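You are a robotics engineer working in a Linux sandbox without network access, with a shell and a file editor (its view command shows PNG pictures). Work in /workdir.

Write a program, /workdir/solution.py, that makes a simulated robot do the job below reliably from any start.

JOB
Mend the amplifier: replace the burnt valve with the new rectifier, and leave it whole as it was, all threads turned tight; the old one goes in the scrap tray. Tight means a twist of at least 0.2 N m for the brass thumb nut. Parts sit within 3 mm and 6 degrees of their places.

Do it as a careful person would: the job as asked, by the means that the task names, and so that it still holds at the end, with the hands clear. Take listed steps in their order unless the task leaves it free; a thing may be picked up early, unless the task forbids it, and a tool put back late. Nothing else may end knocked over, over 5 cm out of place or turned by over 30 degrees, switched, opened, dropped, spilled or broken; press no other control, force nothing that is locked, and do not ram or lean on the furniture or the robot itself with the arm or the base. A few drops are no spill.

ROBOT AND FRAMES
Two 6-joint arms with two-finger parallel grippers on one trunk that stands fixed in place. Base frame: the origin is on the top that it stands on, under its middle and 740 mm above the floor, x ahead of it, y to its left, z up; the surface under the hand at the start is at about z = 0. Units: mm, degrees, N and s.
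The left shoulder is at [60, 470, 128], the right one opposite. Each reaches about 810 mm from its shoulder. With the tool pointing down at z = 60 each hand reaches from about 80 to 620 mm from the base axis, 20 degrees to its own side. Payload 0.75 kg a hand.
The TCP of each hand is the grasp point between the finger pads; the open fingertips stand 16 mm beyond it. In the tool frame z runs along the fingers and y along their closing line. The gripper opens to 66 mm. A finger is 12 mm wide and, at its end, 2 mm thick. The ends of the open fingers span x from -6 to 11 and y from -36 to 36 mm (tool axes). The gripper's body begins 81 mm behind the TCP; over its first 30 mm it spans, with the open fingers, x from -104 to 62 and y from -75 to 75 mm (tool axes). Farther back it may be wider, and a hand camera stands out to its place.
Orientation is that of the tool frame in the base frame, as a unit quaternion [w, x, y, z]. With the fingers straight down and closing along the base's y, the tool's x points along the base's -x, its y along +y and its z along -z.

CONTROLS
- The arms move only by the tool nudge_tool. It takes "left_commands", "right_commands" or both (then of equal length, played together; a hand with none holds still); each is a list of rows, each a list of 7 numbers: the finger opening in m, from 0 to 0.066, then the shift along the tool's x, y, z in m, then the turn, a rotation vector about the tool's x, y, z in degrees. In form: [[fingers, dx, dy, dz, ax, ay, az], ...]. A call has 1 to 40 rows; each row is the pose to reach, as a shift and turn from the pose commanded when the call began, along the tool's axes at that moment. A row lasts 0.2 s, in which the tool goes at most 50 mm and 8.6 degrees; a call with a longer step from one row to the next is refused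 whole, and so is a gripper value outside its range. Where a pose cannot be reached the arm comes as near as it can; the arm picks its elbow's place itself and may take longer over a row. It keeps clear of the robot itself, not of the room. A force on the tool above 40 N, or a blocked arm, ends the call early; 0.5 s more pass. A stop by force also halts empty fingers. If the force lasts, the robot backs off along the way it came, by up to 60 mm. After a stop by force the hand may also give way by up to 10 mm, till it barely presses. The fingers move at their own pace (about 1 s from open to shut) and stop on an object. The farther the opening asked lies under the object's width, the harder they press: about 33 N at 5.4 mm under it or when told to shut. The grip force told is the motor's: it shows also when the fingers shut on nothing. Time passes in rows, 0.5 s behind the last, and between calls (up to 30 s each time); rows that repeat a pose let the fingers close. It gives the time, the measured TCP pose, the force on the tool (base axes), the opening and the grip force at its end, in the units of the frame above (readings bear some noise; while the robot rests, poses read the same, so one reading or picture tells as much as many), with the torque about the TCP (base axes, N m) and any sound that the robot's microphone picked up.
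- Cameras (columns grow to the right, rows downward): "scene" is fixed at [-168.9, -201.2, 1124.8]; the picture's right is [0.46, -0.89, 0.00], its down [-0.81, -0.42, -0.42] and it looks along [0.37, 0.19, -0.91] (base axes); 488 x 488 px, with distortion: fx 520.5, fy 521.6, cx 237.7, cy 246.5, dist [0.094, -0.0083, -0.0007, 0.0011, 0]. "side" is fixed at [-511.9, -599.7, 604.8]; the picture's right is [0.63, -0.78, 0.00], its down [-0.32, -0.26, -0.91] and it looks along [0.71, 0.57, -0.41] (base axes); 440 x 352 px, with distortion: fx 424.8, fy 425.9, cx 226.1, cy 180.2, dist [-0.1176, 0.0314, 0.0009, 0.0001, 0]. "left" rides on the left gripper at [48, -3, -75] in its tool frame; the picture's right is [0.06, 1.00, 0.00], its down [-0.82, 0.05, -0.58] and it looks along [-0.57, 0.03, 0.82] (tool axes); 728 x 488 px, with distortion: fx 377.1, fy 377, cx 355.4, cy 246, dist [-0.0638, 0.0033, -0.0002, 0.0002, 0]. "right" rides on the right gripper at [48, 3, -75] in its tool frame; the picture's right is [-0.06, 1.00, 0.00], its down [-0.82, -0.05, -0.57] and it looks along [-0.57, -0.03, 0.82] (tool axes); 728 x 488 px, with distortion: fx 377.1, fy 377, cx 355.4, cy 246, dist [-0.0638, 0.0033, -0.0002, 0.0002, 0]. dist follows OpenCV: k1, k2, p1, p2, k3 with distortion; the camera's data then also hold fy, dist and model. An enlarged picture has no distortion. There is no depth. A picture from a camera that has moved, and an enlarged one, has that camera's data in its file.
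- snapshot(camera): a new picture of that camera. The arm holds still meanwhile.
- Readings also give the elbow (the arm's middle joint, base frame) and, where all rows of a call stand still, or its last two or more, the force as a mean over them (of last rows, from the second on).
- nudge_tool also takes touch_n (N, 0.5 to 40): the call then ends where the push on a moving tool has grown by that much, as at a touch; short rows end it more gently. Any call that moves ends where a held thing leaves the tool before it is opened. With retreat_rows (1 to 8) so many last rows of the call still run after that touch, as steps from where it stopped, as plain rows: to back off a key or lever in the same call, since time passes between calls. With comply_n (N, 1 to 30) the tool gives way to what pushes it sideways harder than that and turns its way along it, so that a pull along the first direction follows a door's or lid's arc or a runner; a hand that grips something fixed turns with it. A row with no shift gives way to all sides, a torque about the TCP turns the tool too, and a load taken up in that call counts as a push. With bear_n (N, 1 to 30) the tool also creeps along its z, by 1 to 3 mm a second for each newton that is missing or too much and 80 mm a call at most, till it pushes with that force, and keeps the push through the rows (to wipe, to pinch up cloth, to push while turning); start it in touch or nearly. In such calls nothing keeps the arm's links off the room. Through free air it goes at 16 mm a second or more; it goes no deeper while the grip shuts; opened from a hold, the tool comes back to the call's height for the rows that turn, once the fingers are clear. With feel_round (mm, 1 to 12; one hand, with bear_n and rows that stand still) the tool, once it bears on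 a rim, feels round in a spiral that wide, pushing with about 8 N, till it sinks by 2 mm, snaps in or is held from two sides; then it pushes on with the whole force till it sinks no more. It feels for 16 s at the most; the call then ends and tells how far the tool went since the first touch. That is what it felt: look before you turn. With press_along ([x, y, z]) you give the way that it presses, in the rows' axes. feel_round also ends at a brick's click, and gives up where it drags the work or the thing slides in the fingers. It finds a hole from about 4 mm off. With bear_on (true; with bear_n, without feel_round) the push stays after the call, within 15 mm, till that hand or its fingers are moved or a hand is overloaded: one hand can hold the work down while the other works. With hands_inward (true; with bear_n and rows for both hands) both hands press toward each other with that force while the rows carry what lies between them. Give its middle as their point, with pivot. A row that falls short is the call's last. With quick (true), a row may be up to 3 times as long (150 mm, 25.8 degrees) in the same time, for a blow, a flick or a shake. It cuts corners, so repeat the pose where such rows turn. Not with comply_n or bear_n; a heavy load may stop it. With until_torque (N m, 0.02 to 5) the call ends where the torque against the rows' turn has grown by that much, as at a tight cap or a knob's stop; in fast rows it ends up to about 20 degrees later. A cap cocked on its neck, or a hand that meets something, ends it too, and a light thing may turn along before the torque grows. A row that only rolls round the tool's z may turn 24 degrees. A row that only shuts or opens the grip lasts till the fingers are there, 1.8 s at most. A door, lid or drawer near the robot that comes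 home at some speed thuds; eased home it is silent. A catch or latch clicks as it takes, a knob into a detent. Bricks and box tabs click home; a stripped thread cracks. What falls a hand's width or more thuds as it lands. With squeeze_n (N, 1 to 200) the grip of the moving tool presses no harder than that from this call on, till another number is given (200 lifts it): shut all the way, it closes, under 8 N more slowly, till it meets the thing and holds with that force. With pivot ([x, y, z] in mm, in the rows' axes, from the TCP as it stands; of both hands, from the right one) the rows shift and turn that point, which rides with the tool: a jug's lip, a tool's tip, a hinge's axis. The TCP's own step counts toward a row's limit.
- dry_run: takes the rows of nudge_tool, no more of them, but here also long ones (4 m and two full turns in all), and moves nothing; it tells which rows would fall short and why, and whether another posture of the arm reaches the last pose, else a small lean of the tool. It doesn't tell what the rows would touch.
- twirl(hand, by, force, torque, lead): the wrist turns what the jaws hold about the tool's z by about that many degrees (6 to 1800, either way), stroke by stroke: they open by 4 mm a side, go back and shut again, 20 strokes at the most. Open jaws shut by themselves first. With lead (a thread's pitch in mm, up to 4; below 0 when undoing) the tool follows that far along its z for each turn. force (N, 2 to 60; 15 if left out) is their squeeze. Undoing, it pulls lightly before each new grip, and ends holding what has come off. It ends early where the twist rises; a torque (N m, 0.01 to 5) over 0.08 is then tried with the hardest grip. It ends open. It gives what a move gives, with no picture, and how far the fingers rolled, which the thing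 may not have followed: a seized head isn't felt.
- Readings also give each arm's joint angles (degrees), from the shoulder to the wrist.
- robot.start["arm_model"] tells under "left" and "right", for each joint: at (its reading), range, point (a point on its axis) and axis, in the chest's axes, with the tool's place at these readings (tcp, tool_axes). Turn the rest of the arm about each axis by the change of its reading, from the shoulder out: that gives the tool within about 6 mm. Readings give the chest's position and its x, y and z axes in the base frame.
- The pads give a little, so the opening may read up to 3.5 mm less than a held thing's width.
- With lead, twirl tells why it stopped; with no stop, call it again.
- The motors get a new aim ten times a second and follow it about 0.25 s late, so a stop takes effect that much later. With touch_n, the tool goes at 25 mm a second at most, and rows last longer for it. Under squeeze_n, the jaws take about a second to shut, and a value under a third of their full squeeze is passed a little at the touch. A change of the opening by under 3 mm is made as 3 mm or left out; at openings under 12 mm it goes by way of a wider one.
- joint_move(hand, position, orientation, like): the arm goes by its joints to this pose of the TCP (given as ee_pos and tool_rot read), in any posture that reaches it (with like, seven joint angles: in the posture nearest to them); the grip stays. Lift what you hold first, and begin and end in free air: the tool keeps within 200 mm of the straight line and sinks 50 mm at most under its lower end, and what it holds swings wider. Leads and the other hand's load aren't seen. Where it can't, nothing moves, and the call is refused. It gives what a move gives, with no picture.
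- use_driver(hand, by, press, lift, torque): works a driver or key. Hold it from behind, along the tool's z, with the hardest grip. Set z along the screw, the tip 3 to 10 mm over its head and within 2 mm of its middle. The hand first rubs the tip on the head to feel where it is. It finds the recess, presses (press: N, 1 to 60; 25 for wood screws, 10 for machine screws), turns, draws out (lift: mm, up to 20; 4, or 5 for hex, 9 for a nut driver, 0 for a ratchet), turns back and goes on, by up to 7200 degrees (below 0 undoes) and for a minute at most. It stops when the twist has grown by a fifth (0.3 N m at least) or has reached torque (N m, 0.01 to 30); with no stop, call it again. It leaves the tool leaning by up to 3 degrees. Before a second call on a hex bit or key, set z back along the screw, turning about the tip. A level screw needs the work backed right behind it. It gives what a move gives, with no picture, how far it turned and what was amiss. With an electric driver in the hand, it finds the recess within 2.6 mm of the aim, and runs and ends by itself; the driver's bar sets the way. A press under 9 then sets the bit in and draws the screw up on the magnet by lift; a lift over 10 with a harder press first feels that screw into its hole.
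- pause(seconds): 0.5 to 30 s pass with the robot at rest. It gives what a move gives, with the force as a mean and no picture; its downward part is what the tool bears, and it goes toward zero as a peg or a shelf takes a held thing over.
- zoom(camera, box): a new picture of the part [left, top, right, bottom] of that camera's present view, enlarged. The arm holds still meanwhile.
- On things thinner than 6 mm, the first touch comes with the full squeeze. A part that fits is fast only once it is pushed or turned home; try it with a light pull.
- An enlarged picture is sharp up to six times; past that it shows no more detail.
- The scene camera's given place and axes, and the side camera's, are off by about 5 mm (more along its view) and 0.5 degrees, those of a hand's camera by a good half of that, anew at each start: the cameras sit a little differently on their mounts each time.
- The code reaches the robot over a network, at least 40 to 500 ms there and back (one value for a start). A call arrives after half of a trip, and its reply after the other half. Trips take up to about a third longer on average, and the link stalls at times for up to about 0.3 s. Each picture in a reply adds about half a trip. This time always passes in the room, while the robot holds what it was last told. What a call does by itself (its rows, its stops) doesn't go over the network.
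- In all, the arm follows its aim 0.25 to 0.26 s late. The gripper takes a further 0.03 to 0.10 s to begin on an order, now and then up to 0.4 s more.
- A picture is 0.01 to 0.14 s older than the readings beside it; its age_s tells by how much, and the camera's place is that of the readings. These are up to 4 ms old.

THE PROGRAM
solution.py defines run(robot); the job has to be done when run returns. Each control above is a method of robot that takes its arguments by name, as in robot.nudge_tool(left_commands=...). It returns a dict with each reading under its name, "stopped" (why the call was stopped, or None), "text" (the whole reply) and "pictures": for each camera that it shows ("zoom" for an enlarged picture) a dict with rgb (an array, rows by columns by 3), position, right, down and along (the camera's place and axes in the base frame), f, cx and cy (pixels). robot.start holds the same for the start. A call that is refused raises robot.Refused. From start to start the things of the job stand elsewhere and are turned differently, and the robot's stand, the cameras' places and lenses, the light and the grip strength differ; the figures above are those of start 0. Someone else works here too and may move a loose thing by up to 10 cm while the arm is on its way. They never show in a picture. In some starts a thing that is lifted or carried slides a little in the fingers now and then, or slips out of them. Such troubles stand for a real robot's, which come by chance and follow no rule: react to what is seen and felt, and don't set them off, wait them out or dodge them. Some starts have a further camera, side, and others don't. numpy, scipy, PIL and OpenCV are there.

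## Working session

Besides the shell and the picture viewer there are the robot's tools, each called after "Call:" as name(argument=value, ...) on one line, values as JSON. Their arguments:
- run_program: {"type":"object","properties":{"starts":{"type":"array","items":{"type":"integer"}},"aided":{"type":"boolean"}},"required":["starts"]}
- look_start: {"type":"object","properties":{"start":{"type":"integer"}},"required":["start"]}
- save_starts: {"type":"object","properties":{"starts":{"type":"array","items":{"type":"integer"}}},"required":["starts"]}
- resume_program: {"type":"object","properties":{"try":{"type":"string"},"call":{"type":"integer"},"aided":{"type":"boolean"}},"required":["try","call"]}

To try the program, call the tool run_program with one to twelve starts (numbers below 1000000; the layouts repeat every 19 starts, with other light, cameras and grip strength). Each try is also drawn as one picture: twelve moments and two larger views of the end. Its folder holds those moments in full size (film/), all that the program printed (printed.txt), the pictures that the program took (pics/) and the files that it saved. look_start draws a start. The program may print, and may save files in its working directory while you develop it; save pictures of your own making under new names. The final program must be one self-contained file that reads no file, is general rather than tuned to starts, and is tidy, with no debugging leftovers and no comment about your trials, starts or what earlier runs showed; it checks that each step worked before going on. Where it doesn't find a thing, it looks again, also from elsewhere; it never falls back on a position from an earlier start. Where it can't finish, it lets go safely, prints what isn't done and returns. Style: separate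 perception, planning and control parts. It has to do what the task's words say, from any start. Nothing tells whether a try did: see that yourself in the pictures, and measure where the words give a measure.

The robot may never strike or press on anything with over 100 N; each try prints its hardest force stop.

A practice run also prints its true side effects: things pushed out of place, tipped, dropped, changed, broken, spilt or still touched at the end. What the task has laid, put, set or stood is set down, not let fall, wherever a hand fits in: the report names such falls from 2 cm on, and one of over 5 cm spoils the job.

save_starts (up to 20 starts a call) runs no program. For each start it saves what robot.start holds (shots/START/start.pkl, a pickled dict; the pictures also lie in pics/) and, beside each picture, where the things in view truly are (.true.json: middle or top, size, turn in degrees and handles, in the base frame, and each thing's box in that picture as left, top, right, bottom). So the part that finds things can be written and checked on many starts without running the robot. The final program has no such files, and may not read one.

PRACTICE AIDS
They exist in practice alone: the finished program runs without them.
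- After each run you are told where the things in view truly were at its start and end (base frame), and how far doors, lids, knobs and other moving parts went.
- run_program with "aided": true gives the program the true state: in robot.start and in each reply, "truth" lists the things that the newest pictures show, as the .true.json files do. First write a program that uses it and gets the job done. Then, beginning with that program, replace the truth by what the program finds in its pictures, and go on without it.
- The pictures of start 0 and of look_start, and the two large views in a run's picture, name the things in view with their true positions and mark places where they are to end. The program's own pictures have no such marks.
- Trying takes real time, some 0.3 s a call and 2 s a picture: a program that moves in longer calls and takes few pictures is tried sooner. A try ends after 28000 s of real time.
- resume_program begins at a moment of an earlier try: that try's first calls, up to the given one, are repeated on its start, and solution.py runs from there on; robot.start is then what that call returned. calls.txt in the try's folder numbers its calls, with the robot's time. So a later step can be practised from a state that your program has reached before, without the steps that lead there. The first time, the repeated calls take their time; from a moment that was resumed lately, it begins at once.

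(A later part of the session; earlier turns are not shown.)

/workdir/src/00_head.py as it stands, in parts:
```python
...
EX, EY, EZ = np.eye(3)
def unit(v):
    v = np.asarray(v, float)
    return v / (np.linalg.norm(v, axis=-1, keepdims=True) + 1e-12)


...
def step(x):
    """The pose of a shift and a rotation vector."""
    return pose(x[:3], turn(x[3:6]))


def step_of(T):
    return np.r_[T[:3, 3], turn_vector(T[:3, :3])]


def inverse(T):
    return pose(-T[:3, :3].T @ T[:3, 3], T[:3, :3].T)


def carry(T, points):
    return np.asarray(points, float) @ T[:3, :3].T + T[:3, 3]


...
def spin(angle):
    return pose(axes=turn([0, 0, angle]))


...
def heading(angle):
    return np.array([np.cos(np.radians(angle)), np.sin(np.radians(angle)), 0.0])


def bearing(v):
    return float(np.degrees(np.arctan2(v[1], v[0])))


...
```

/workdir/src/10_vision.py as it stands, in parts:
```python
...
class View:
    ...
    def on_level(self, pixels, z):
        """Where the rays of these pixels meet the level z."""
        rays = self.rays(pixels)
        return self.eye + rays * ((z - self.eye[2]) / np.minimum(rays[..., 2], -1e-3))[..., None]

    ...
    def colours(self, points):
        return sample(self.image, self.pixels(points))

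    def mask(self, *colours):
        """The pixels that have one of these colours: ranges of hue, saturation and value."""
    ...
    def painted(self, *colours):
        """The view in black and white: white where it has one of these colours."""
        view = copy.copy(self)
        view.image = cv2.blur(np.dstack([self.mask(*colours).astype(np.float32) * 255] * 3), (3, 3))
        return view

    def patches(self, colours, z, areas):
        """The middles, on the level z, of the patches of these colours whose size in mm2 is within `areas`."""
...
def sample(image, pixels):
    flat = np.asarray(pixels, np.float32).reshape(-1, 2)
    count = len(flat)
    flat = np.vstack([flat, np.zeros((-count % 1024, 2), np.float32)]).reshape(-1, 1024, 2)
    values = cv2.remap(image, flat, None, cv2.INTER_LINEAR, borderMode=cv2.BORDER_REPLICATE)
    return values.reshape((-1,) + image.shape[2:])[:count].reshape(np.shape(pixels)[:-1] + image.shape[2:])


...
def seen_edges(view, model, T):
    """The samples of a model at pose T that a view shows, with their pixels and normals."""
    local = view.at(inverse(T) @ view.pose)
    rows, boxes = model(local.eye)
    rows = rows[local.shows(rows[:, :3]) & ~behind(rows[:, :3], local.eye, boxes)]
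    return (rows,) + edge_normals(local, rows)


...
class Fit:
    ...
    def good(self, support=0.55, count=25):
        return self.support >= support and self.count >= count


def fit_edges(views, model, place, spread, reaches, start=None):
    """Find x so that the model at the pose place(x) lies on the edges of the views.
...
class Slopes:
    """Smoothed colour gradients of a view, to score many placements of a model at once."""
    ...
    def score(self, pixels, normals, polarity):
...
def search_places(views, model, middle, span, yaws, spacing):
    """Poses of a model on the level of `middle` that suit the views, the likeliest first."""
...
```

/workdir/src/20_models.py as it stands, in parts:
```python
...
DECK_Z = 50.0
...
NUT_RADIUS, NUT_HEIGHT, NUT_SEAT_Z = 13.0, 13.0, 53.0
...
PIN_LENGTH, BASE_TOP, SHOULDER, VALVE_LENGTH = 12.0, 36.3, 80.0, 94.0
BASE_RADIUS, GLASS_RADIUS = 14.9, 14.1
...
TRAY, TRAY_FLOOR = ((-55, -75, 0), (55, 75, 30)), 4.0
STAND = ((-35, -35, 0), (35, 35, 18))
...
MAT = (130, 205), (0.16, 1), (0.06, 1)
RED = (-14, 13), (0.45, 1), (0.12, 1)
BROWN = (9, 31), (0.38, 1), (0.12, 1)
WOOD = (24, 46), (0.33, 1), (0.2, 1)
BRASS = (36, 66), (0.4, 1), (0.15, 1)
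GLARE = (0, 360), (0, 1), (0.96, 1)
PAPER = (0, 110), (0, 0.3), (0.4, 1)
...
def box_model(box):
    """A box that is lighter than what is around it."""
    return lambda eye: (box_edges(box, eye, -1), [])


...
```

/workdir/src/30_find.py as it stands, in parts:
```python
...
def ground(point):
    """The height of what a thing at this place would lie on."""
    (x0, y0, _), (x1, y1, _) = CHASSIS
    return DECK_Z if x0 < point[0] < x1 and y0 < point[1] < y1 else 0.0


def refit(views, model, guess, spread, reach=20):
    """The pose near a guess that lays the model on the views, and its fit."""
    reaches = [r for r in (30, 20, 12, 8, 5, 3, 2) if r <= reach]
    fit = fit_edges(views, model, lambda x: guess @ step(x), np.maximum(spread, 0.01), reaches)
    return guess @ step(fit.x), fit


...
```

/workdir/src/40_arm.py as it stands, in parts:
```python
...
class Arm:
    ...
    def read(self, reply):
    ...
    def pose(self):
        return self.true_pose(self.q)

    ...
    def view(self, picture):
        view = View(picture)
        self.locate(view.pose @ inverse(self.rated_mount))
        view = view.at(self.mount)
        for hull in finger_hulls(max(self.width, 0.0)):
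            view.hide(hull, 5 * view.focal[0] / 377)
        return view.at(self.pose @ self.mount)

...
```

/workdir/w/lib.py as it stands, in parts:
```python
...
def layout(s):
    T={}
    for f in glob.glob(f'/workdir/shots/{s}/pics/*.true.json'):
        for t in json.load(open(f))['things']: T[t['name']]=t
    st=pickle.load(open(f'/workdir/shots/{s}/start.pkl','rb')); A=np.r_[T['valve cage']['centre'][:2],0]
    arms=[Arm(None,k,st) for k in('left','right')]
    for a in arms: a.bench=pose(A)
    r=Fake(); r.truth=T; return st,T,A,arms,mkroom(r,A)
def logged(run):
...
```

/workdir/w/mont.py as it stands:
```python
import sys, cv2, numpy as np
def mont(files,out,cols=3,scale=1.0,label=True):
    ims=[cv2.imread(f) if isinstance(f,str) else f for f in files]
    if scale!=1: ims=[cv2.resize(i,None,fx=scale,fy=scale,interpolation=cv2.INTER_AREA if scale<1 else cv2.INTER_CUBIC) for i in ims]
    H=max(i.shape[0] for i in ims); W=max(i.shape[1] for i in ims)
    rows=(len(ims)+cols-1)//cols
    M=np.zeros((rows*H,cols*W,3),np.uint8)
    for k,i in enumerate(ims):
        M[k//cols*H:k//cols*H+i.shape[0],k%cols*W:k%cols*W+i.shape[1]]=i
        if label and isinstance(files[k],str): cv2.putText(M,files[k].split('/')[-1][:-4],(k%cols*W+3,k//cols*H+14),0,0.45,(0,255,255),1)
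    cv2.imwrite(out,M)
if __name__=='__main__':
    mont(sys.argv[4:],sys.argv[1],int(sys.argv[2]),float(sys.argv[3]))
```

```bash
cd /workdir; cat > w/t.py <<'E'
exec(open('/workdir/w/lib.py').read())
fs=[]
for s,i in[(3,6),(5,6),(7,6),(1,7),(11,3),(16,2),(3,2),(11,1)]:
    v=logged(f'022_start{s}')[i]
    im=v.image.astype(np.uint8)[:,:,::-1].copy(); m=np.zeros_like(im)
    for c,col in((MAT,(90,90,0)),(RED,(0,0,255)),(WOOD,(0,160,220)),(BROWN,(255,0,255)),(BRASS,(0,255,255)),(PAPER,(220,220,220))): m[v.mask(c)]=col
    cv2.imwrite(f'/tmp/{s}_{i}.png',im); cv2.imwrite(f'/tmp/{s}_{i}m.png',m); fs+=[f'/tmp/{s}_{i}.png',f'/tmp/{s}_{i}m.png']
os.system('python3 w/mont.py w/m1.png 4 0.55 '+' '.join(fs))
E
python3 w/t.py
```

```text
(no output)
```

View /workdir/w/m1.png

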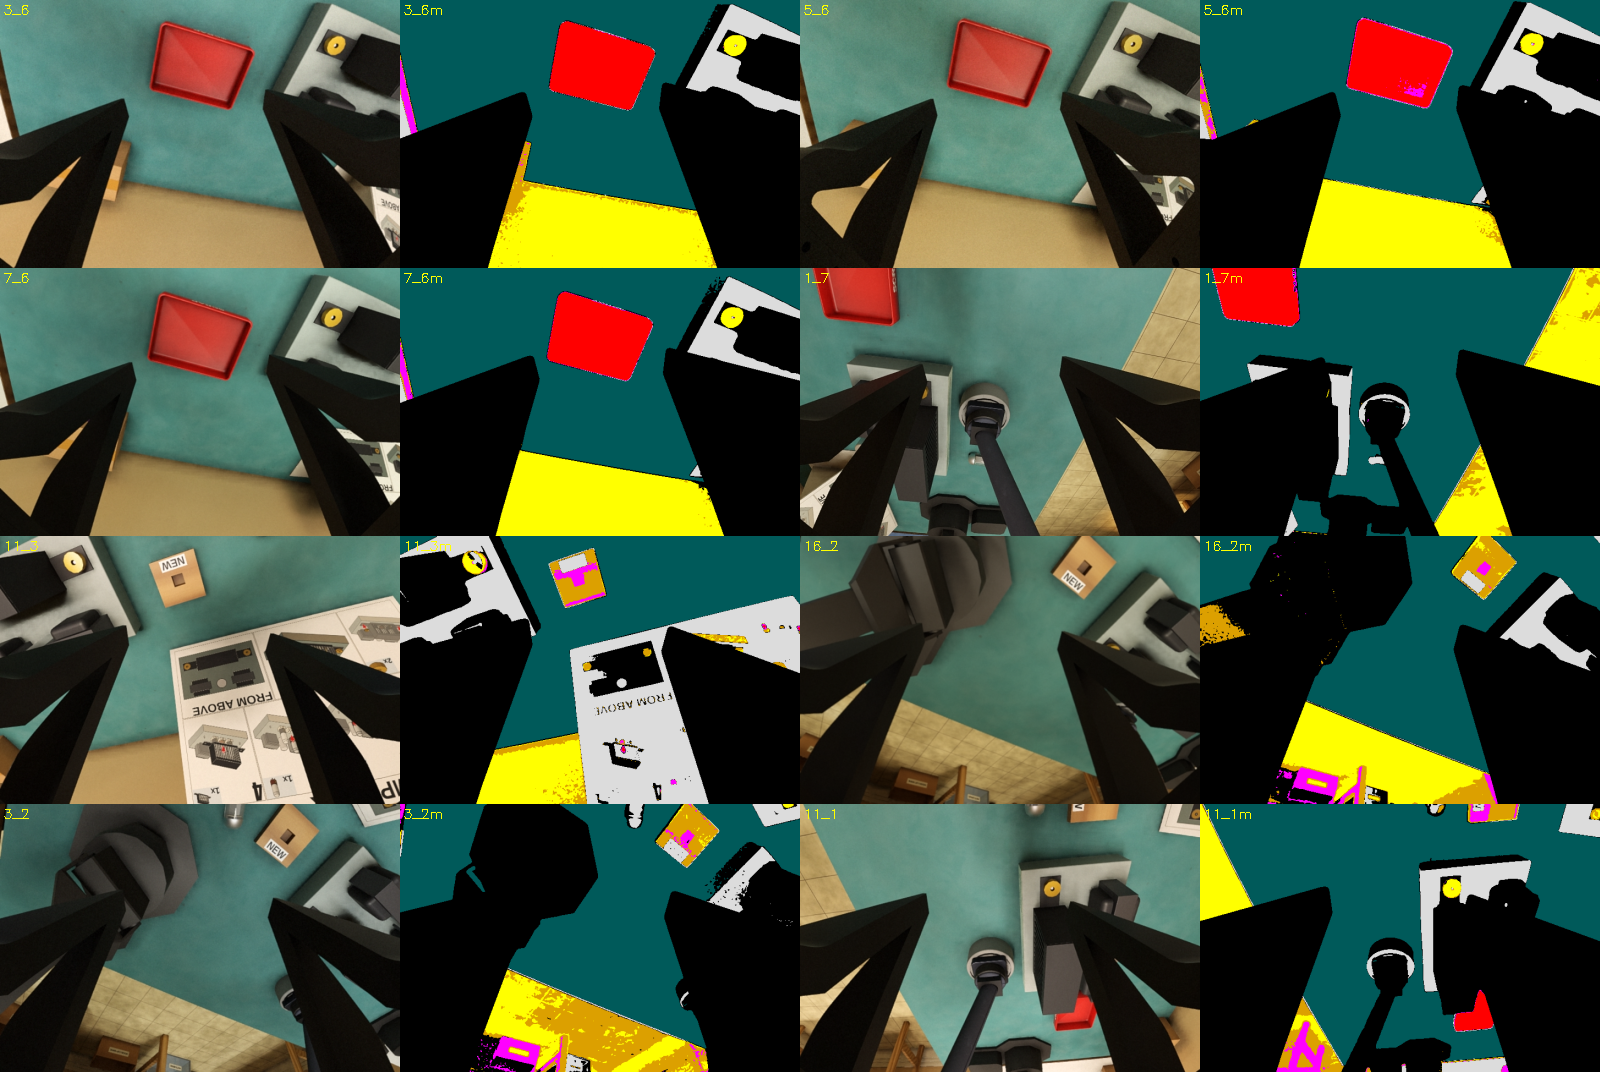

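```bash
cd /workdir; python3 - <<'E'
s=open('src/30_find.py').read()
a=s.index('def refit(')
s=s[:a]+'''def refit(views, model, guess, spread, reach=20, finest=2):
    """The pose near a guess that lays the model on the views, and its fit."""
    reaches = [r for r in (30, 20, 12, 8, 5, 3, 2) if finest <= r <= reach]
    fit = fit_edges(views, model, lambda x: guess @ step(x), np.maximum(spread, 0.01), reaches)
    return guess @ step(fit.x), fit


def level(T):
    """The pose stood upright."""
    return pose(T[:3, 3]) @ spin(bearing(T[:3, 0]))


def find_outline(views, model, middle, span, yaws, count):
    """The pose of a model that stands on the level of `middle` within `span` of it, or None."""
    found = [refit(views, model, guess, [10, 10, 2, 0.5, 0.5, 6], 20, 8)
             for guess in itertools.islice(search_places(views, model, middle, span, yaws, 8), 3)]
    found = [(fit.count, level(T)) for T, fit in found if fit.good(0.7, count)]
    return max(found, key=lambda pair: pair[0])[1] if found else None


def find_box(view, colours, box):
    """The pose of a box of these colours that stands on the mat, or None."""
    size = np.subtract(box[1], box[0])
    for middle in view.patches(colours, size[2] / 2, np.array([0.4, 1.9]) * size[0] * size[1]):
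        T = find_outline([view.painted(*colours)], box_model(box), middle * [1, 1, 0], (size[1] / 4,) * 2,
                         np.arange(-90.0, 90, 6), 0.3 * (size[0] + size[1]))
        if T is not None:
            return T
    return None


def find_leaflet(views):
    return find_outline([view.painted(PAPER) for view in views], leaflet_model, np.array([200.0, 250, 0]),
                        (130, 260), np.arange(-30.0, 31, 5), 50)


def lying_valve(base, direction):
    """The pose of a valve that lies with the middle of its base there and its dome toward a bearing."""
    axis = unit(heading(direction) - 0.03 * EZ)
    side = unit(np.cross(axis, EZ))
    return pose(base - axis * (PIN_LENGTH + BASE_TOP) / 2, np.c_[side, np.cross(axis, side), axis])


def valve_skin(view, valve, z0, z1):
    """Points on the side of a valve that faces the camera."""
    toward = bearing(carry(inverse(valve), view.eye))
    return carry(valve, [heading(toward + a) * GLASS_RADIUS + z * EZ
                         for a in range(-60, 61, 10) for z in np.linspace(z0, z1, 8)])


def is_burnt(view, valve):
    """Whether the valve's glass is black."""
    glass = view.colours(valve_skin(view, valve, 44, 66)).max(-1)
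    return np.median(glass) < 0.5 * np.median(view.image[~view.blind].max(-1))


def find_valve(view, burnt):
    """The pose of a valve with a brown base that lies or stands loose, or None."""
    slopes, found = Slopes(view, 2.0), []
    brown, foreign = (view.mask(*colours).astype(np.float32) for colours in ([BROWN], [MAT, BROWN, WOOD]))

    def merit(T):
        rows, pixels, normals = seen_edges(view, valve_model, T)
        base, glass = valve_skin(view, T, PIN_LENGTH + 3, BASE_TOP - 3), valve_skin(view, T, BASE_TOP + 5, SHOULDER)
        if len(rows) < 50:
            return -1.0
        return (slopes.score(pixels, normals, rows[:, 9]) + sample(brown, view.pixels(base)).mean()
                - sample(foreign, view.pixels(glass)).mean())

    for z in (0.0, DECK_Z):
        for base in view.patches([BROWN], z + BASE_RADIUS, (150, 1300)):
            if ground(base) != z:
                continue
            lying = sorted((lying_valve(base, d) for d in range(0, 360, 8)), key=merit)[-3:]
            standing = pose(view.on_level(view.pixels(base), z + 24) - 24 * EZ)
            for guess, spread in [(T, [6, 1.5, 6, 0.5, 8, 0]) for T in lying] + [(standing, [6, 6, 1.5, 0.5, 0.5, 0])]:
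                T, fit = refit([view], valve_model, guess, spread, 8)
                if fit.good(0.45, 35) and is_burnt(view, T) == burnt:
                    found.append((fit.support + merit(T), T))
    if DEBUG: print([round(f[0],2) for f in found],end='')
    found = [pair for pair in found if pair[0] > 1.4]
    return max(found, key=lambda pair: pair[0])[1] if found else None


def find_nuts(view):
    """The poses of the thumb nuts that lie flat in the view."""
    nuts = []
    for z in (0.0, DECK_Z):
        for top in view.patches([BRASS, GLARE], z + 0.8 * NUT_HEIGHT, (250, 1100)):
            if ground(top) == z:
                T, fit = refit([view], nut_model, pose((top[0], top[1], z)), [4, 4, 4, 0, 0, 0], 8)
                if fit.good(0.6, 36):
                    nuts.append(T)
    return nuts
'''
open('src/30_find.py','w').write(s)
E
cat > w/t.py <<'E'
exec(open('/workdir/w/lib.py').read())
DEBUG=1
S=[1,2,3,4,5,6,7,9,11,13,14,16]
for s in S:
    st,T,A,arms,room=layout(s); vs=logged(f'022_start{s}')
    r=T['rectifier']; c=np.array(r['centre'])-A
    t=T['leaflet']; Lf=pose(np.array(t['centre'])*[1,1,0]-A)@spin(t['yaw']+90)@pose((-96,0,0))
    t0=time.time(); L=find_leaflet([vs[3]]); print('start',s,'rect',c,' leaflet %.1f'%(time.time()-t0),None if L is None else step_of(inverse(Lf)@L).round(0))
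    for i,v in enumerate(vs):
        V=find_valve(v,False); Tr=find_box(v,[RED],TRAY); St=find_box(v,[WOOD,BROWN],STAND)
        o=' #%d'%i
        if V is not None: o+=' V %s'%((carry(V,[0,0,47])-c).round(0)[:2])
        if Tr is not None: o+=' T %s'%(step_of(Tr)[[0,1,5]]-[100,-280,0]).round(0)
        if St is not None: o+=' S %s'%(step_of(St)[[0,1]]-[70,230]).round(0)
        print(o,end=' | ')
    print()
E
python3 w/t.py | sed 's/np.float[0-9]*//g; s/[()]//g'
```

```text
start 1 rect [-141.  111.   14.]  leaflet 2.9 [ 2. -1.  2.  0.  0.  0.]
[] #0 T [ 2. -6.  0.] | [-0.19, -0.19, 1.99, 1.9, 2.04, 0.52] #1 V [ 0. -0.] | [2.14, 2.2, 2.19] #2 V [ 0. -0.] S [ 2. -3.] | [1.09, 0.94, 0.83] #3 S [0. 0.] | [1.08, 1.11, 1.12, 0.83] #4 | [1.01, 1.02] #5 | [] #6 T [ 1. -1. -0.] | [] #7 | 
start 2 rect [-15. 208.  14.]  leaflet 2.2 [ 2.  1.  1.  0.  0. -0.]
[] #0 T [ 1. -6.  0.] | [1.74] #1 V [ 4. -7.] | [2.37, 2.36, 0.78] #2 V [ 1. -1.] | [0.48, 0.56, 0.57, 1.09, 1.07, 1.1] #3 S [0. 0.] | [] #4 | [1.69, 1.73] #5 V [1. 1.] S [1. 4.] | [] #6 T [ 2. -0. -0.] | [1.53] #7 V [ 9. 11.] | 
start 3 rect [ 70. 331.  14.]  leaflet 1.7 [1. 0. 2. 0. 0. 0.]
[] #0 T [ 2. -5.  1.] | [] #1 | [] #2 S [-0. -3.] | [2.41, 2.41] #3 V [-0. -0.] S [1. 0.] | [1.61, 2.08, 2.29, 0.54] #4 V [-1.  0.] | [1.83, 1.89, 1.99] #5 V [1. 1.] | [] #6 T [ 2. -0. -0.] | [] #7 | 
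start 4 rect [ 88. 339.  14.]  leaflet 2.1 [ 2. -1.  1.  0.  0.  0.]
[] #0 T [ 1. -5.  0.] | [] #1 | [2.4, 2.51, 2.57] #2 V [1. 0.] | [1.77, 2.5, 2.46, 0.65, 0.61] #3 V [1. 0.] S [0. 0.] | [1.95, 2.26, 2.3, 0.84, 0.89, 0.8, 0.94, 0.93] #4 V [-1.  1.] | [0.61, 1.8, 1.94, 2.27] #5 V [1. 1.] S [-0.  1.] | [] #6 T [ 1.  0. -0.] | [] #7 | 
start 5 rect [148. 214.  14.]  leaflet 2.3 [1. 0. 2. 0. 0. 0.]
[2.44, 2.45, 1.73] #0 V [1. 1.] T [ 2. -7.  0.] | [2.33, 2.34, 2.34] #1 V [0. 0.] S [1. 0.] | [1.82, 1.87, 2.34] #2 V [-0.  0.] S [-0. -5.] | [0.52, 0.53, 2.09, 2.46, 2.47, 0.88, 0.88, 0.76, 0.74, 1.13, 1.1, 0.96] #3 V [ 1. -0.] S [ 1. -0.] | [1.98, 2.38, 2.38] #4 V [ 1. -0.] S [-0. -1.] | [] #5 S [1. 1.] | [1.42] #6 V [ 126. -847.] T [ 2.  0. -0.] | [] #7 | 
start 6 rect [ 72. 331.  14.]  leaflet 1.8 [2. 1. 1. 0. 0. 0.]
[] #0 T [ 1. -5.  0.] | [] #1 | [2.55, 2.55] #2 V [1. 0.] S [ 0. -6.] | [2.4, 2.56, 2.55, 0.86, 0.69, 1.04, 1.06, 1.02, 0.87] #3 V [ 1. -0.] S [0. 0.] | [1.65, 2.41, 2.41, 0.97, 0.94] #4 V [0. 1.] | [2.14, 2.15] #5 V [1. 1.] | [] #6 T [ 2.  0. -0.] | [] #7 | 
start 7 rect [-22. 341.  14.]  leaflet 2.2 [ 1.  0.  3.  0.  0. -0.]
[] #0 T [ 2. -7.  1.] | [] #1 S [2. 0.] | [1.62, 2.5, 2.5, 0.19] #2 V [-0.  0.] | [1.04, 0.94, 1.18, 1.19, 1.07, 1.08, 1.08, 0.83] #3 S [0. 0.] | [0.73] #4 | [1.91] #5 V [-0.  1.] | [] #6 T [2. 0. 0.] | [] #7 T [ 3.  0. -0.] | 
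start 9 rect [159. 247.  14.]  leaflet 2.1 [1. 0. 3. 0. 0. 0.]
[] #0 T [ 4. -5.  0.] | [] #1 | [1.57, 1.77, 1.87, 1.16] #2 V [ 4. -3.] S [ 2. -2.] | [2.31, 2.52, 2.51, 1.06, 1.21, 1.18, 0.99] #3 V [-0. -1.] S [0. 0.] | [2.04, 2.44, 2.45, 1.05, 1.08, 1.06, 0.85, 1.18, 1.18, 1.19] #4 V [-1. -1.] | [1.25, 1.29, 1.24] #5 | [] #6 T [ 1. -0. -0.] | [] #7 | 
start 11 rect [-17. 254.  14.]  leaflet 2.0 [ 1. -2.  1.  0.  0.  1.]
[] #0 T [ 0. -6.  0.] | [-0.29, -0.24] #1 | [1.64, 2.14, 2.38, 0.81] #2 V [ 0. -1.] S [ 2. -2.] | [1.22, 0.76] #3 S [0. 0.] | [1.21, 0.95, 1.15, 0.76] #4 | [] #5 S [0. 2.] | [] #6 T [ 2. -0. -0.] | [] #7 | 
start 13 rect [-28. 249.  14.]  leaflet 2.2 [ 1.  2.  1.  0.  0. -0.]
[] #0 T [ 1. -7.  0.] | [1.66, 1.72, 1.68] #1 V [ 79. -18.] | [2.0, 2.09, 2.11, 0.63] #2 V [-0. -1.] S [ 1. -2.] | [0.7, 0.74, 0.98, 0.77, 1.23, 1.18, 1.17, 1.01, 0.8] #3 S [0. 0.] | [1.02, 0.83] #4 | [0.59] #5 S [0. 1.] | [] #6 T [ 1.  0. -0.] | [] #7 | 
start 14 rect [100. 180.  15.]  leaflet 1.8 [ 2.  3.  2.  0.  0. -1.]
[2.54] #0 V [-0.  1.] T [ 4. -4.  1.] | [2.42, 2.4] #1 V [0. 1.] | [-0.2, 2.1, 2.06, 2.09] #2 V [ 0. -5.] S [ 2. -6.] | [0.94, 1.2, 2.46, 2.45, 2.43, 1.15, 1.24, 1.06, 0.85] #3 V [-0.  1.] S [0. 0.] | [1.39, 1.68, 1.67] #4 V [8. 2.] | [] #5 | [] #6 T [2. 0. 0.] | [] #7 | 
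start 16 rect [131. 309.  14.]  leaflet 1.5 [0. 0. 2. 0. 0. 0.]
[] #0 T [ 2. -6.  0.] | [] #1 | [] #2 S [ 0. -2.] | [1.2, 2.56, 2.35, 2.56, 0.74, 1.23, 1.11, 1.13] #3 V [1. 0.] S [0. 0.] | [2.52, 2.33, 2.52, 0.85, 0.81] #4 V [-0.  1.] | [2.39, 2.37, 2.39] #5 V [2. 1.] S [0. 2.] | [] #6 T [ 2. -0. -0.] | [] #7 | 
```

```bash
cd /workdir; grep -E "pull|^h " runs/014_start0/printed.txt | head -40; echo; cat runs/020_start0/printed.txt | cut -c1-200 | head -60; echo; cut -c1-150 runs/021_start0/printed.txt | sed -n 20,75p
```

```text
   pull 0 rise 1.4 [  1.4   3.8 -13.9] 22.9 None
   pull 1 rise 1.0 [  2.2   4.1 -17. ] 22.9 None
   pull 2 rise 1.0 [  2.3   6.6 -16.7] 23.2 None
   pull 3 rise 1.1 [  0.8   4.1 -15.3] 23.2 None
   pull 4 rise 0.8 [  1.5   4.7 -20.4] 24.4 None
   pull 5 rise 0.9 [  1.6   4.6 -15.9] 22.9 None
   pull 6 rise 0.1 [  0.8   6.6 -20.7] 24.1 None
   pull 7 rise 0.6 [  2.1   5.5 -20.1] 24.4 None
   pull 8 rise 0.7 [  2.1   4.8 -15.6] 22.9 None
   pull 9 rise 1.0 [  1.2   2.8 -15.6] 22.9 None
   pull 10 rise 1.3 [  1.8   1.2 -12.9] 22.9 None
   pull 11 rise 1.4 [  1.9   1.9 -14.1] 22.9 None
   pull 12 rise 3.4 [ 0.9  2.4 -3.1] 22.9 None
h 16.687683308221708
   pull 0 rise 1.3 [  0.3   0.9 -11.8] 22.9 None
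   pull 1 rise -0.0 [  0.1   0.  -15.4] 24.4 None
   pull 2 rise 1.0 [-1.1  1.4 -9. ] 22.9 None
   pull 3 rise 0.9 [  0.2  -2.4 -12.4] 22.9 None
   pull 4 rise 0.4 [ -0.8   2.6 -13.8] 22.9 None
   pull 5 rise 0.1 [  1.2  -2.7 -18. ] 24.4 None
   pull 6 rise 0.5 [  0.3   2.7 -13.3] 22.9 None
   pull 7 rise 0.3 [  0.5  -1.  -10.9] 22.9 None
   pull 8 rise 0.2 [  0.4   2.2 -13.4] 22.9 None
   pull 9 rise -0.0 [  1.5  -2.  -16.4] 24.4 None
   pull 10 rise 1.5 [ 1.1 -1.  -9.7] 22.9 None
   pull 11 rise 1.4 [  1.9   0.5 -10.6] 22.9 None
   pull 12 rise 2.0 [ 2.1 -2.2 -6.3] 23.2 None
   pull 13 rise 2.3 [ 0.3 -0.3 -4.9] 23.8 None
   pull 14 rise 3.1 [ 0.4 -1.  -3.5] 24.4 None
h 19.571792388932877

   way 5 0.1s
   sight True 0.92 132 [-0.62 -0.48 -1.18 -0.17  0.11  0.06]
1.0 [ -18.85 -214.43    0.35]
 438 at r [ -18.89 -214.07   20.52] z [-0.1 -0.2] face 90.0 F [-0.7  0.9  3.6] T [-0.07  0.05 -0.05] w 44.1 gf 0.1 
 439 grip r [ -18.18 -214.99   19.83] z [ 0.1 -0.4] face 90.0 F [ 0.4 -1.2  2.4] T [ 0.11 -0.05  0.02] w 22.6 gf 32.7 
   held fit [-0.8  -0.56  0.32  0.02 -0.55  0.  ] 0.82 59 [0.16 0.1  0.38 0.65 0.8  0.01]
[  -1.68    0.16   19.78 -126.9   126.85   -1.15]
   way 5 0.1s
   sight True 0.74 114 [ 0.12 -0.58 -1.   -0.28  0.04  0.  ]
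   sight True 0.75 101 [-0.34 -0.26 -0.61 -0.25  0.06  0.03]
452 ready [  -0.49 -111.48   63.68] [0.04 0.32] yaw 15.3 [0.6 1.2 1.2] [-0.13  0.    0.03] 22.6 33.1 []
SAVED s14 call 452 clock 917.7
0.11927013687477483
458 down [  -0.08 -110.33   59.13] [-0.1  -0.56] yaw 15.2 [-0.9  2.8  4.4] [-0.03 -0.02 -0.04] 22.6 32.7 []
([165.0, -152.0, 65.0], -50.0, 0, [59.0, 72.0])
460 turned [   0.05 -110.83   58.84] [-0.26 -0.54] yaw -14.3 [-0.9  2.6  4.1] [-0.06 -0.06  0.15] 22.9 20.7 []
462 back [   0.11 -109.07   58.82] [-0.28 -0.8 ] yaw 15.2 [ 0.6  4.1 -1.6] [-0.11  0.   -0.07] 31.0 0.0 []
([165.0, -152.0, 65.0], -80.0, 0, [59.0, 72.0])
465 shut [  -0.63 -108.93   58.9 ] [-0.21 -0.86] yaw 15.7 [-0.3  2.4  0. ] [-0.08  0.06 -0.04] 24.4 31.9 []
466 turned [   0.44 -109.29   58.9 ] [-0.49 -0.99] yaw -14.0 [0.2 2.4 0.7] [-0.15  0.03  0.06] 24.4 32.2 []
467 back [  -0.75 -109.69   58.91] [-0.16 -0.71] yaw 15.5 [-0.3 -0.4 -1.2] [ 0.09 -0.09 -0.04] 31.3 0.0 []
([165.0, -152.0, 65.0], -111.0, 0, [59.0, 72.0])
470 shut [  -0.36 -109.58   59.02] [-0.17 -0.75] yaw 15.6 [-0.9  1.2  0.9] [-0.08 -0.08 -0.03] 24.1 31.4 []
471 turned [  -0.27 -111.03   58.84] [-0.27 -0.53] yaw -13.8 [-0.9  0.   0.4] [-0.16 -0.04  0.12] 23.2 28.5 []
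472 back [  -0.26 -109.25   58.9 ] [-0.36 -0.84] yaw 15.3 [-0.4 -1.2 -2.4] [ 0.08 -0.11 -0.03] 31.0 0.0 []
([165.0, -152.0, 65.0], -134.0, 0, [59.0, 72.0])
475 shut [  -0.5  -109.14   58.9 ] [-0.27 -0.86] yaw 15.8 [ 0.5  3.1 -0.4] [-0.1   0.11  0.01] 23.5 28.7 []
476 turned [   0.32 -109.91   58.91] [-0.46 -0.87] yaw -13.9 [-0.5 -1.2  0. ] [ 0.05 -0.02  0.06] 23.2 27.8 []
477 back [  -0.38 -109.49   59.  ] [-0.33 -0.75] yaw 15.6 [-1.6  1.1 -0.8] [-0.12 -0.04 -0.04] 31.3 0.0 []
([165.0, -152.0, 65.0], -165.0, 0, [59.0, 72.0])
480 shut [  -0.63 -109.13   59.  ] [-0.2  -0.88] yaw 15.6 [0.5 3.  0.7] [-0.12  0.03  0.  ] 24.4 31.9 []
482 strokes [   0.35 -109.49   59.41] [-0.55 -0.93] yaw -13.5 [-2.1 -1.6  0.8] [ 0.06 -0.28  0.14] 24.1 31.9 []
None
  nut 0.6527777777777778 [  -0.12 -110.98   57.85] ([165.0, -152.0, 65.0], 23.0, 0, [58.0, 71.0])
486 strokes [   0.53 -109.06   59.71] [-0.52 -1.07] yaw -13.9 [-0.6  2.9 -0.8] [-0.15 -0.09  0.13] 24.4 31.8 []
None
  nut 0.6388888888888888 [  -0.24 -111.27   57.93] ([165.0, -152.0, 64.0], -147.0, 0, [58.0, 71.0])
491 strokes [   0.47 -109.     57.92] [-0.19 -0.37] yaw -15.1 [-1.  -0.1  0.2] [-0.17 -0.05  0.07] 24.1 32.1 []
None
  nut 0.5797101449275363 [  -0.28 -111.     57.01] ([165.0, -152.0, 64.0], 39.0, 0, [57.0, 70.0])
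496 strokes [   0.15 -110.92   57.67] [0.06 0.23] yaw -15.4 [-1.4 -1.5  1.5] [0.   0.06 0.06] 23.2 20.4 []
None
  nut 0.6944444444444444 [  -0.33 -111.34   56.89] ([165.0, -152.0, 63.0], -123.0, 0, [57.0, 70.0])
500 strokes [   0.06 -110.7    57.46] [0.05 0.18] yaw -15.3 [-2.2 -1.3 -0.8] [-0.06  0.01  0.04] 24.1 31.8 []
None
  nut 0.6111111111111112 [  -0.36 -111.21   56.14] ([165.0, -152.0, 63.0], 68.0, 0, [56.0, 69.0])
505 strokes [  -0.32 -111.7    53.67] [-0.19  0.33] yaw -14.5 [1.8 1.6 1.2] [-0.1   0.07  0.12] 24.1 32.5 []
None
  nut 0.5735294117647058 [  -0.4  -111.12   55.4 ] ([165.0, -152.0, 62.0], -98.0, 0, [56.0, 69.0])
510 strokes [   0.05 -110.42   52.92] [-0.52  0.02] yaw -14.3 [-0.2 -2.6  1.5] [0.05 0.05 0.11] 23.5 30.0 []
None
  nut 0.5428571428571428 [  -0.33 -111.03   55.05] ([165.0, -152.0, 62.0], 90.0, 0, [55.0, 68.0])
514 strokes [   0.51 -109.56   52.61] [-0.71 -0.21] yaw -14.2 [-0.5 -1.1  0.9] [-0.02 -0.05  0.15] 22.9 20.4 []
None
  nut 0.5588235294117647 [  -0.12 -110.77   54.45] ([165.0, -152.0, 61.0], -84.0, 0, [55.0, 68.0])
518 strokes [   0.45 -110.94   52.12] [-0.54  0.1 ] yaw -14.5 [0.5 0.4 1.9] [-0.14  0.04  0.05] 23.2 27.1 []
None
  nut 0.5972222222222222 [  -0.34 -110.99   53.99] ([165.0, -152.0, 61.0], 104.0, 0, [54.0, 67.0])
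SAVED s15 call 521 clock 1095.7

540 stroke roll -7.60 face 75.9 Tz 0.13 24.4 32.1  
541 start roll -36.58 face 104.9 Tz -0.03 31.3 0.2  
542 stroke roll -7.40 face 75.8 Tz 0.09 22.9 20.8  
543 start roll -36.49 face 104.9 Tz -0.06 31.0 0.1  
544 stroke roll -7.41 face 75.7 Tz 0.09 23.8 32.1  
545 start roll -36.50 face 104.8 Tz -0.05 30.7 0.1  
546 stroke roll -7.50 face 75.8 Tz 0.13 23.8 31.7  
547 start roll -36.50 face 104.9 Tz -0.10 31.0 0.0  
548 stroke roll -7.39 face 75.8 Tz 0.13 22.9 19.7  
549 start roll -36.61 face 105.0 Tz -0.08 31.0 0.1  
550 stroke roll -7.89 face 76.2 Tz 0.17 24.1 31.7  
551 start roll -36.29 face 104.6 Tz -0.04 31.0 0.1  
552 stroke roll -7.21 face 75.5 Tz 0.05 23.8 31.7  
553 start roll -36.69 face 105.1 Tz -0.03 30.7 0.0  
554 stroke roll -7.78 face 76.0 Tz 0.10 22.9 20.0  
555 start roll -36.20 face 104.6 Tz -0.07 31.0 0.1  
556 stroke roll -7.39 face 75.8 Tz 0.15 24.1 32.6  
557 start roll -36.32 face 104.7 Tz -0.09 31.0 0.0  
558 stroke roll -15.57 face 84.0 Tz -0.16 22.9 19.4 stopped in row 6 (right hand): the torque grew by the amount asked; the commanded pose is now the 
([165.0, -152.0, 59.0], -70.0, 0, [53.0, 66.0])
SAVED s16 call 559 clock 1191.5
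564 regrip roll -35.89 face 104.5 Tz -0.13 24.1 32.8  
565 step roll -35.19 face 103.6 Tz 0.18 24.1 33.2  
566 step roll -33.20 face 101.6 Tz 0.25 23.8 33.2  
567 step roll -31.28 face 99.7 Tz 0.15 23.5 33.2  
568 step roll -28.72 face 97.2 Tz 0.21 23.2 33.1  
569 step roll -27.00 face 95.5 Tz 0.13 23.2 32.7  
570 step roll -24.81 face 93.4 Tz 0.26 22.9 32.8  
571 step roll -22.90 face 91.5 Tz 0.29 22.9 32.4  
572 step roll -21.09 face 89.7 Tz 0.25 22.9 32.4  
573 step roll -18.60 face 87.4 Tz 0.31 22.9 32.7  
574 step roll -17.30 face 86.0 Tz 0.42 22.9 32.5  
575 step roll -15.38 face 84.0 Tz 0.33 22.9 32.7  
576 step roll -12.50 face 81.2 Tz 0.27 22.6 33.1  
577 step roll -11.20 face 79.9 Tz 0.39 22.6 33.0  
578 step roll -9.10 face 77.8 Tz 0.38 22.6 33.2  
579 step roll -7.39 face 76.2 Tz 0.40 22.6 32.9  
([165.0, -152.0, 59.0], -82.0, 0, [53.0, 66.0])
584 regrip roll -37.40 face 105.0 Tz 0.01 24.1 32.4  
585 step roll -36.31 face 104.0 Tz 0.44 24.1 33.2  
586 step roll -34.89 face 102.7 Tz 0.51 24.1 33.0  
587 step roll -32.89 face 100.6 Tz 0.49 24.1 32.8  
588 step roll -30.10 face 97.8 Tz 0.16 23.8 33.3  
589 step roll -28.48 face 96.2 Tz 0.30 23.8 32.8  
590 step roll -26.09 face 93.8 Tz 0.18 23.5 33.1  
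591 step roll -23.90 face 91.5 Tz 0.29 23.2 33.3  
592 step roll -21.70 face 89.4 Tz 0.23 22.9 33.3  
593 step roll -20.59 face 88.2 Tz 0.29 22.6 32.9  
594 step roll -18.39 face 86.1 Tz 0.35 22.6 33.6  
595 step roll -16.69 face 84.3 Tz 0.38 22.3 33.9  
596 step roll -14.70 face 82.3 Tz 0.41 22.3 33.4  
597 step roll -12.61 face 80.2 Tz 0.44 22.0 33.6  
598 step roll -10.29 face 78.0 Tz 0.53 22.3 33.0  
599 step roll -8.60 face 76.5 Tz 0.48 22.3 33.0  
([165.0, -152.0, 59.0], -84.0, 0, [53.0, 66.0])
605 regrip roll -37.70 face 105.6 Tz 0.10 23.8 33.2  
```

```bash
cd /workdir; cut -c1-190 runs/015_start0/printed.txt | head -40; echo; cut -c1-190 runs/017_start0/printed.txt | head -50; echo; cut -c1-190 runs/019_start0/printed.txt | head -50; tail -3 runs/014_start0/calls.txt | cut -c1-200
```

```text
   way 12 0.2s
True 0.8867924528301887
 247 at valve r [ -0.47  -0.25 122.08] z [ 6.  23.5] face 74.9 F [-0.1 -1.8  2.3] T [-0.15  0.04 -0.02] w 46.1 gf 0.0 
 248 grip r [ -0.04   0.15 122.35] z [ 6.2 23.5] face 74.9 F [ 1.1 -2.5  2.7] T [0.04 0.05 0.11] w 26.7 gf 32.8 
 250 pull 2 r [  0.06   0.05 122.35] z [ 6.2 23.5] face 74.9 F [-0.7 -1.8 -8. ] T [0.38 0.   0.02] w 26.7 gf 32.8 
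 251 pull 5 r [ -0.03   0.04 122.45] z [ 6.3 23.5] face 75.1 F [ -1.6  -3.5 -10.1] T [ 0.31 -0.07 -0.01] w 26.7 gf 32.8 
 252 pull 8 r [ -0.03   0.14 122.45] z [ 6.4 23.4] face 75.1 F [-1.2 -2.8 -9.1] T [-0.14 -0.02 -0.02] w 26.7 gf 32.7 
 253 pull 10 r [ -0.03   0.15 122.45] z [ 6.4 23.4] face 75.1 F [-2.  -3.1 -9.9] T [-0.22  0.01  0.02] w 26.7 gf 32.7 
 254 pull 12 r [ -0.12   0.64 122.83] z [ 6.5 23.5] face 75.3 F [ -2.7  -3.9 -10.5] T [-0.46  0.16 -0.19] w 26.7 gf 32.3 
 255 pull 15 r [ -0.01   1.46 123.5 ] z [ 6.5 23.8] face 75.3 F [ -1.8  -2.6 -10.8] T [-0.52  0.14 -0.06] w 26.7 gf 33.2 
 256 pull 18 r [  0.18   1.85 124.  ] z [ 6.6 24. ] face 75.2 F [ -1.   -5.2 -14.2] T [-0.49  0.23 -0.07] w 26.7 gf 33.1 
 257 pull 20 r [  0.58   2.67 124.4 ] z [ 6.6 24.2] face 75.3 F [ -2.3  -5.  -16.3] T [-0.54  0.13 -0.17] w 26.7 gf 32.9 
 258 pull 22 r [  0.88   3.67 125.26] z [ 6.7 24.4] face 75.2 F [ -1.6  -4.  -17.1] T [-0.57  0.2  -0.11] w 26.7 gf 32.8 
 259 pull 25 r [  3.82  18.69 158.53] z [ 7.8 29.5] face 75.8 F [-1.9  3.1 -2.7] T [-0.22  0.11 -0.1 ] w 26.7 gf 33.5 
['heard: pop']
 260 out r [  0.32   0.11 159.56] z [ 6.4 23.4] face 75.1 F [-0.5  1.  -4.2] T [ 0.06 -0.12  0.09] w 26.7 gf 33.5 
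([165.0, -43.0, 136.0], -89.0, 10, [87.0, 185.0])
   way 28 0.4s
 266 above r [ 101.2  -298.85   51.24] z [ 0.1 33.4] face -89.7 F [0.1 0.1 3.4] T [0.01 0.09 0.01] w 26.7 gf 33.7 
 267 light r [ 101.86 -300.24   50.22] z [ 0.2 33. ] face -90.2 F [3.1 1.2 0.7] T [-0.12 -0.05 -0.08] w 27.3 gf 8.4 
 268 lay r [ 100.27 -300.96   44.77] z [ 0.3 32.5] face -90.5 F [ 1.7 -1.7  4.6] T [-0.01  0.09  0.03] w 27.3 gf 8.4 
 269 lay r [  99.65 -299.36   40.8 ] z [-0.2 32.9] face -89.6 F [ 0.4 -0.9  4.8] T [0.09 0.14 0.03] w 27.3 gf 9.0 
 270 lay r [ 100.54 -300.32   35.45] z [-0.1 32.9] face -89.7 F [-0.6  0.4  4.4] T [0.09 0.16 0.04] w 27.5 gf 9.0 
 271 lay r [ 100.78 -300.34   30.21] z [-0.2 32.9] face -90.2 F [ 0.6 -1.5  4. ] T [0.11 0.08 0.05] w 27.5 gf 8.5 
 272 lay r [ 100.86 -300.5    25.91] z [-0.  32.9] face -90.1 F [ 0.8 -1.6  3.9] T [0.06 0.11 0.05] w 27.3 gf 7.7 
([266.0, -320.0, 19.0], 178.0, 89, [-1.0, 39.0])
([264.0, -322.0, 18.0], -176.0, 93, [-4.0, 41.0])
SAVED s7 call 276 clock 680.6
   way 17 0.2s
True 0.9881422924901185
   way 12 0.2s
True 0.7902097902097902
   way 8 0.1s
True 0.7905982905982906
   way 11 0.2s
True 0.7894736842105263

0.7520661157024794 [-117.64  151.68    1.71] 5.461467275145793
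-59.99999999999999 [  0.   -0.  -57.3] 1.0 [79.2  35.85 56.83 -2.91 88.31 19.74]
   way 6 0.1s
   sight False 0.00 0 [ 0.52  1.07 -1.19  0.3  -0.03  0.04]
0.6126126126126126 [-117.78  151.55    2.45] -179.83854907178784
0.6507864046827398
 334 at l [-117.92  150.91   72.63] z [0.  0.2] face 125.6 F [ 0.4 -1.3  0.8] T [-0.07  0.06 -0.06] w 49.9 gf 0.1 
 337 grip l [-117.48  152.35   72.38] z [0.2 0.6] face 125.7 F [1.5 0.5 3.1] T [-0.02 -0.05 -0.07] w 26.4 gf 30.7 
([48.0, 112.0, 47.0], 95.0, 1, [0.0, 94.0])
   held fit [-0.85 -0.76  1.37 -0.88  0.05 -0.  ] 0.71 82 [0.21 0.07 0.28 0.12 0.22 0.01]
None ([47.0, 114.0, 74.0], 96.0, 1, [27.0, 121.0])
   way 36 1.4s
   sight False 0.53 122 [-0.66  0.51 -0.89  0.2   0.05 -0.05]
   sight True 0.58 122 [-0.17  0.27  0.13  0.   -0.    0.08]
   held fit [ 0.24 -0.4  -0.38 -0.55  0.01  0.  ] 0.63 72 [0.23 0.07 0.3  0.12 0.25 0.01]
None
0.6393261065141704
361 ready [-0.64 -0.03 68.39] [0.2  0.24] yaw 0.4 [  1.3 -12.5   1.5] []
([164.0, -39.0, 114.0], -90.0, 1, [67.0, 161.0])
SAVED s10 call 362 clock 797.8
363 13 [ 0.06  0.53 68.45] [0.03 0.13] yaw -0.1 [ 0.7 -4.3  3.4] []
364 10 [ 0.44  0.3  65.05] [-0.02  0.22] yaw -0.0 [ 1.1 -3.   1.9] []
365 7 [ 0.36 -0.32 62.86] [-0.02  0.31] yaw -0.0 [ 1.  -4.9  6.7] []
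([165.0, -40.0, 108.0], -90.0, 0, [61.0, 155.0])
367 3 [ 0.45 -0.28 62.75] [-0.01  0.2 ] yaw -0.0 [-1.4 11.2 -0.4] []
368 6 [ 0.44 -0.25 62.74] [-0.08  0.18] yaw 0.0 [ 1.6 -1.5  6.2] []
369 9 [ 0.42 -0.27 61.54] [-0.06  0.11] yaw 0.0 [0.2 3.5 7.6] []
370 12 [ 0.66 -0.14 58.93] [-0.09  0.  ] yaw 0.0 [ 0.2 -0.2 11. ] []
371 15 [ 0.34 -0.29 57.84] [-0.06  0.12] yaw 0.1 [ 1.9 -6.  17.7] []
372 18 [ 0.4  -0.31 57.35] [-0.1  0.3] yaw 0.1 [ 1.6 -4.3 20.4] []
373 21 [ 0.56 -0.44 53.37] [0.11 0.07] yaw 0.2 [ 1.5 -0.1 18.8] ['heard: snap']
374 24 [ 0.63 -0.58 53.38] [0.06 0.34] yaw 0.2 [ 1.6 -6.5 27.4] []
375 27 [ 0.54 -0.61 53.4 ] [0.12 0.36] yaw 0.2 [ 2.  -4.9 30.6] []
376 30 [ 0.31 -0.79 53.34] [0.31 0.41] yaw 0.2 [ 2.1 -4.2 32.6] []
([165.0, -40.0, 99.0], -90.0, 0, [52.0, 146.0])
378 relaxed [ 0.3  -0.91 53.24] [0.33 0.43] yaw 0.2 [ 0.7  1.1 -0.1] []
379 open [ 0.3  -0.91 53.24] [0.33 0.43] yaw 0.2 [0.3 0.3 0. ] []
   sight True 0.69 179 [-0.13  0.52  0.2   0.1   0.03  0.03]
([165.0, -40.0, 99.0], -90.0, 0, [52.0, 146.0])
   way 18 12.8s
   sight True 0.85 311 [-1.19 -0.33 -0.29  0.06 -0.1  -0.16]
SAVED s11 call 384 clock 833.8

   way 12 0.5s
   sight True 0.90 447 [-0.18 -0.01 -0.07  0.08  0.06 -0.03]
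   way 14 0.1s
   sight True 0.93 52 [-1.95  0.87  0.2   0.08  0.03  0.26]
0.9952153110047847 208 [-248.13 -198.59  -51.54   -0.21   -0.47   -0.6 ] [0.29 0.18 0.16 0.09 0.11 0.06]
1.0 96 [-248.26 -198.41  -51.45   -0.17   -0.49   -0.66] [0.65 0.3  0.13 0.17 0.25 0.06]
0.4625581436885088
 397 grip r [-249.17 -198.43   90.39] z [ 0.5 -0.6] face 89.1 F [ 2.6 -2.8  1.6] T [0.21 0.16 0.08] w 53.4 gf 33.2 
   held fit [-0.54 -0.24 -0.22  0.12 -0.2   0.02] 0.84 81 [0.31 0.03 0.06 0.29 0.09 0.04]
 399 lifted r [-250.06 -198.82  117.77] z [ 0.4 -0.9] face 89.3 F [-0.9  0.5 -6.6] T [ 0.07  0.07 -0.05] w 53.4 gf 32.9 
   held fit [ 0.02  0.01  0.   -0.08 -0.03 -0.01] 0.77 74 [0.36 0.03 0.06 0.34 0.1  0.05]
([-86.0, -238.0, 81.0], -90.0, 0, [27.0, 134.0]) [ -84.95 -238.56   79.19] [-249.12 -199.06  -23.8    -0.27   -0.46   -0.44]
   way 27 6.0s
   sight False 0.13 28 [-0.13 -0.45 -0.6  -0.17  0.04  0.01]
   held fit [-2.49  0.04 -0.01 -0.12  0.07 -0.01] 0.68 67 [0.42 0.04 0.07 0.39 0.12 0.06]
405 top [  0.44  -0.6  109.16   0.12  -0.06   0.1 ] [ 3.8 11.   2.1] [-0.06  0.05  0.  ] []
406 low [ 0.63  0.34 22.35  0.48 -0.18  0.24] [0.6 0.3 1.2] [-0.1   0.07  0.04] []
   sight False 0.35 49 [-0.48 -0.42 -0.37 -0.12  0.04  0.05]
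409 settled [ 0.32  0.21 16.93  0.05 -0.1  -0.21] [-0.4 -2.3 -1.3] [ 0.06  0.02 -0.05] []
   sight True 0.61 302 [ 1.83  1.15 -2.94  0.5  -0.15  0.33]
observer 0.66189111747851 [ 1.07 -4.52 -0.31  0.24  0.15 -0.15] [ 1.37 -4.31 16.63  0.29  0.05 -0.36] ([165.0, -43.0, 120.0], -90.0, 0, [67.0, 173.0])
SAVED s12 call 411 clock 875.4
412 13 [-0.06  0.09 13.93  0.05 -0.09 -0.15] [0.3 0.3 0.6] [-0.07  0.06 -0.02] []
413 10 [ 0.18  0.26 11.73  0.1  -0.11  0.14] [0.  2.6 6. ] [-0.26  0.07 -0.06] []
414 7 [ 0.31  1.29 11.74  0.52 -0.2   0.15] [-0.8  0.6  9.4] [-0.33 -0.03  0.17] []
415 4 [ 0.22  1.94 11.76  0.78 -0.12  0.15] [-1.9 -5.7 15. ] [-0.34 -0.05  0.14] []
416 1 [ 0.03  3.65 -0.57  0.43  0.13  0.17] [-0.8  2.  13.3] [-0.37 -0.16  0.05] []
417 -1 [ 0.13  3.53 -0.57  0.38  0.05  0.14] [2.5 5.2 8.4] [0.16 0.27 0.25] []
418 -3 [ 0.48  3.85 -0.55  0.81 -0.08 -0.16] [2.  6.4 9.1] [ 0.28  0.27 -0.03] []
([166.0, -41.0, 103.0], -90.0, 0, [50.0, 156.0])
421 light [ 0.81  2.07 -2.06  0.49 -0.17 -0.12] [0.6 2.5 5.9] [0.17 0.06 0.04] []
422 open [-0.39 -6.77 -9.11 -1.24  0.05 -0.06] [2.  2.5 1.6] [-0.11  0.04  0.08] []
   sight True 0.77 118 [-0.55 -1.03  0.5  -0.09  0.04  0.23]
([166.0, -41.0, 103.0], -90.0, 0, [50.0, 156.0])
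   way 10 0.1s
   way 9 0.2s
   sight True 0.83 240 [-0.18  0.39 -0.41 -0.15  0.07 -0.19]
SAVED s13 call 428 clock 894.1
245 646.6 s nudge_tool
246 646.8 s snapshot
247 647.0 s zoom
```

```bash
cd /workdir; sed -n 130,150p runs/014_start0/calls.txt; echo; sed -n 460,500p runs/020_start0/calls.txt | tr '\n' ';'; nproc; free -g | head -2
```

```text
130 304.4 s nudge_tool
131 306.2 s nudge_tool
132 307.6 s nudge_tool
133 308.9 s nudge_tool
134 309.0 s snapshot
135 312.4 s nudge_tool
136 316.9 s nudge_tool
137 317.0 s snapshot
138 318.4 s nudge_tool
139 319.6 s nudge_tool
140 320.6 s nudge_tool
141 322.1 s nudge_tool
142 335.1 s nudge_tool
143 336.1 s nudge_tool
144 337.7 s nudge_tool
145 338.7 s nudge_tool
146 339.7 s nudge_tool
147 353.4 s nudge_tool
148 354.4 s nudge_tool
149 356.2 s nudge_tool
150 357.0 s nudge_tool

460 924.1 s nudge_tool;461 925.1 s nudge_tool;462 926.5 s nudge_tool;463 926.7 s snapshot;464 926.8 s zoom;465 927.9 s nudge_tool;466 929.3 s nudge_tool;467 930.7 s nudge_tool;468 930.8 s snapshot;469 931.0 s zoom;470 932.7 s nudge_tool;471 934.1 s nudge_tool;472 935.5 s nudge_tool;473 935.6 s snapshot;474 935.8 s zoom;475 937.1 s nudge_tool;476 938.5 s nudge_tool;477 940.0 s nudge_tool;478 940.1 s snapshot;479 940.3 s zoom;480 941.9 s nudge_tool;481 942.9 s nudge_tool;482 958.3 s nudge_tool;483 959.7 s nudge_tool;484 959.8 s snapshot;485 959.9 s zoom;486 976.1 s nudge_tool;487 977.5 s nudge_tool;488 977.6 s snapshot;489 977.8 s zoom;490 978.7 s nudge_tool;491 992.1 s nudge_tool;492 993.5 s nudge_tool;493 993.6 s snapshot;494 993.8 s zoom;495 994.9 s nudge_tool;496 1008.3 s nudge_tool;497 1009.5 s nudge_tool;498 1009.6 s snapshot;499 1009.8 s zoom;500 1023.7 s nudge_tool;2
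               total        used        free      shared  buff/cache   available
Mem:               3           0           3           0           0           3
```

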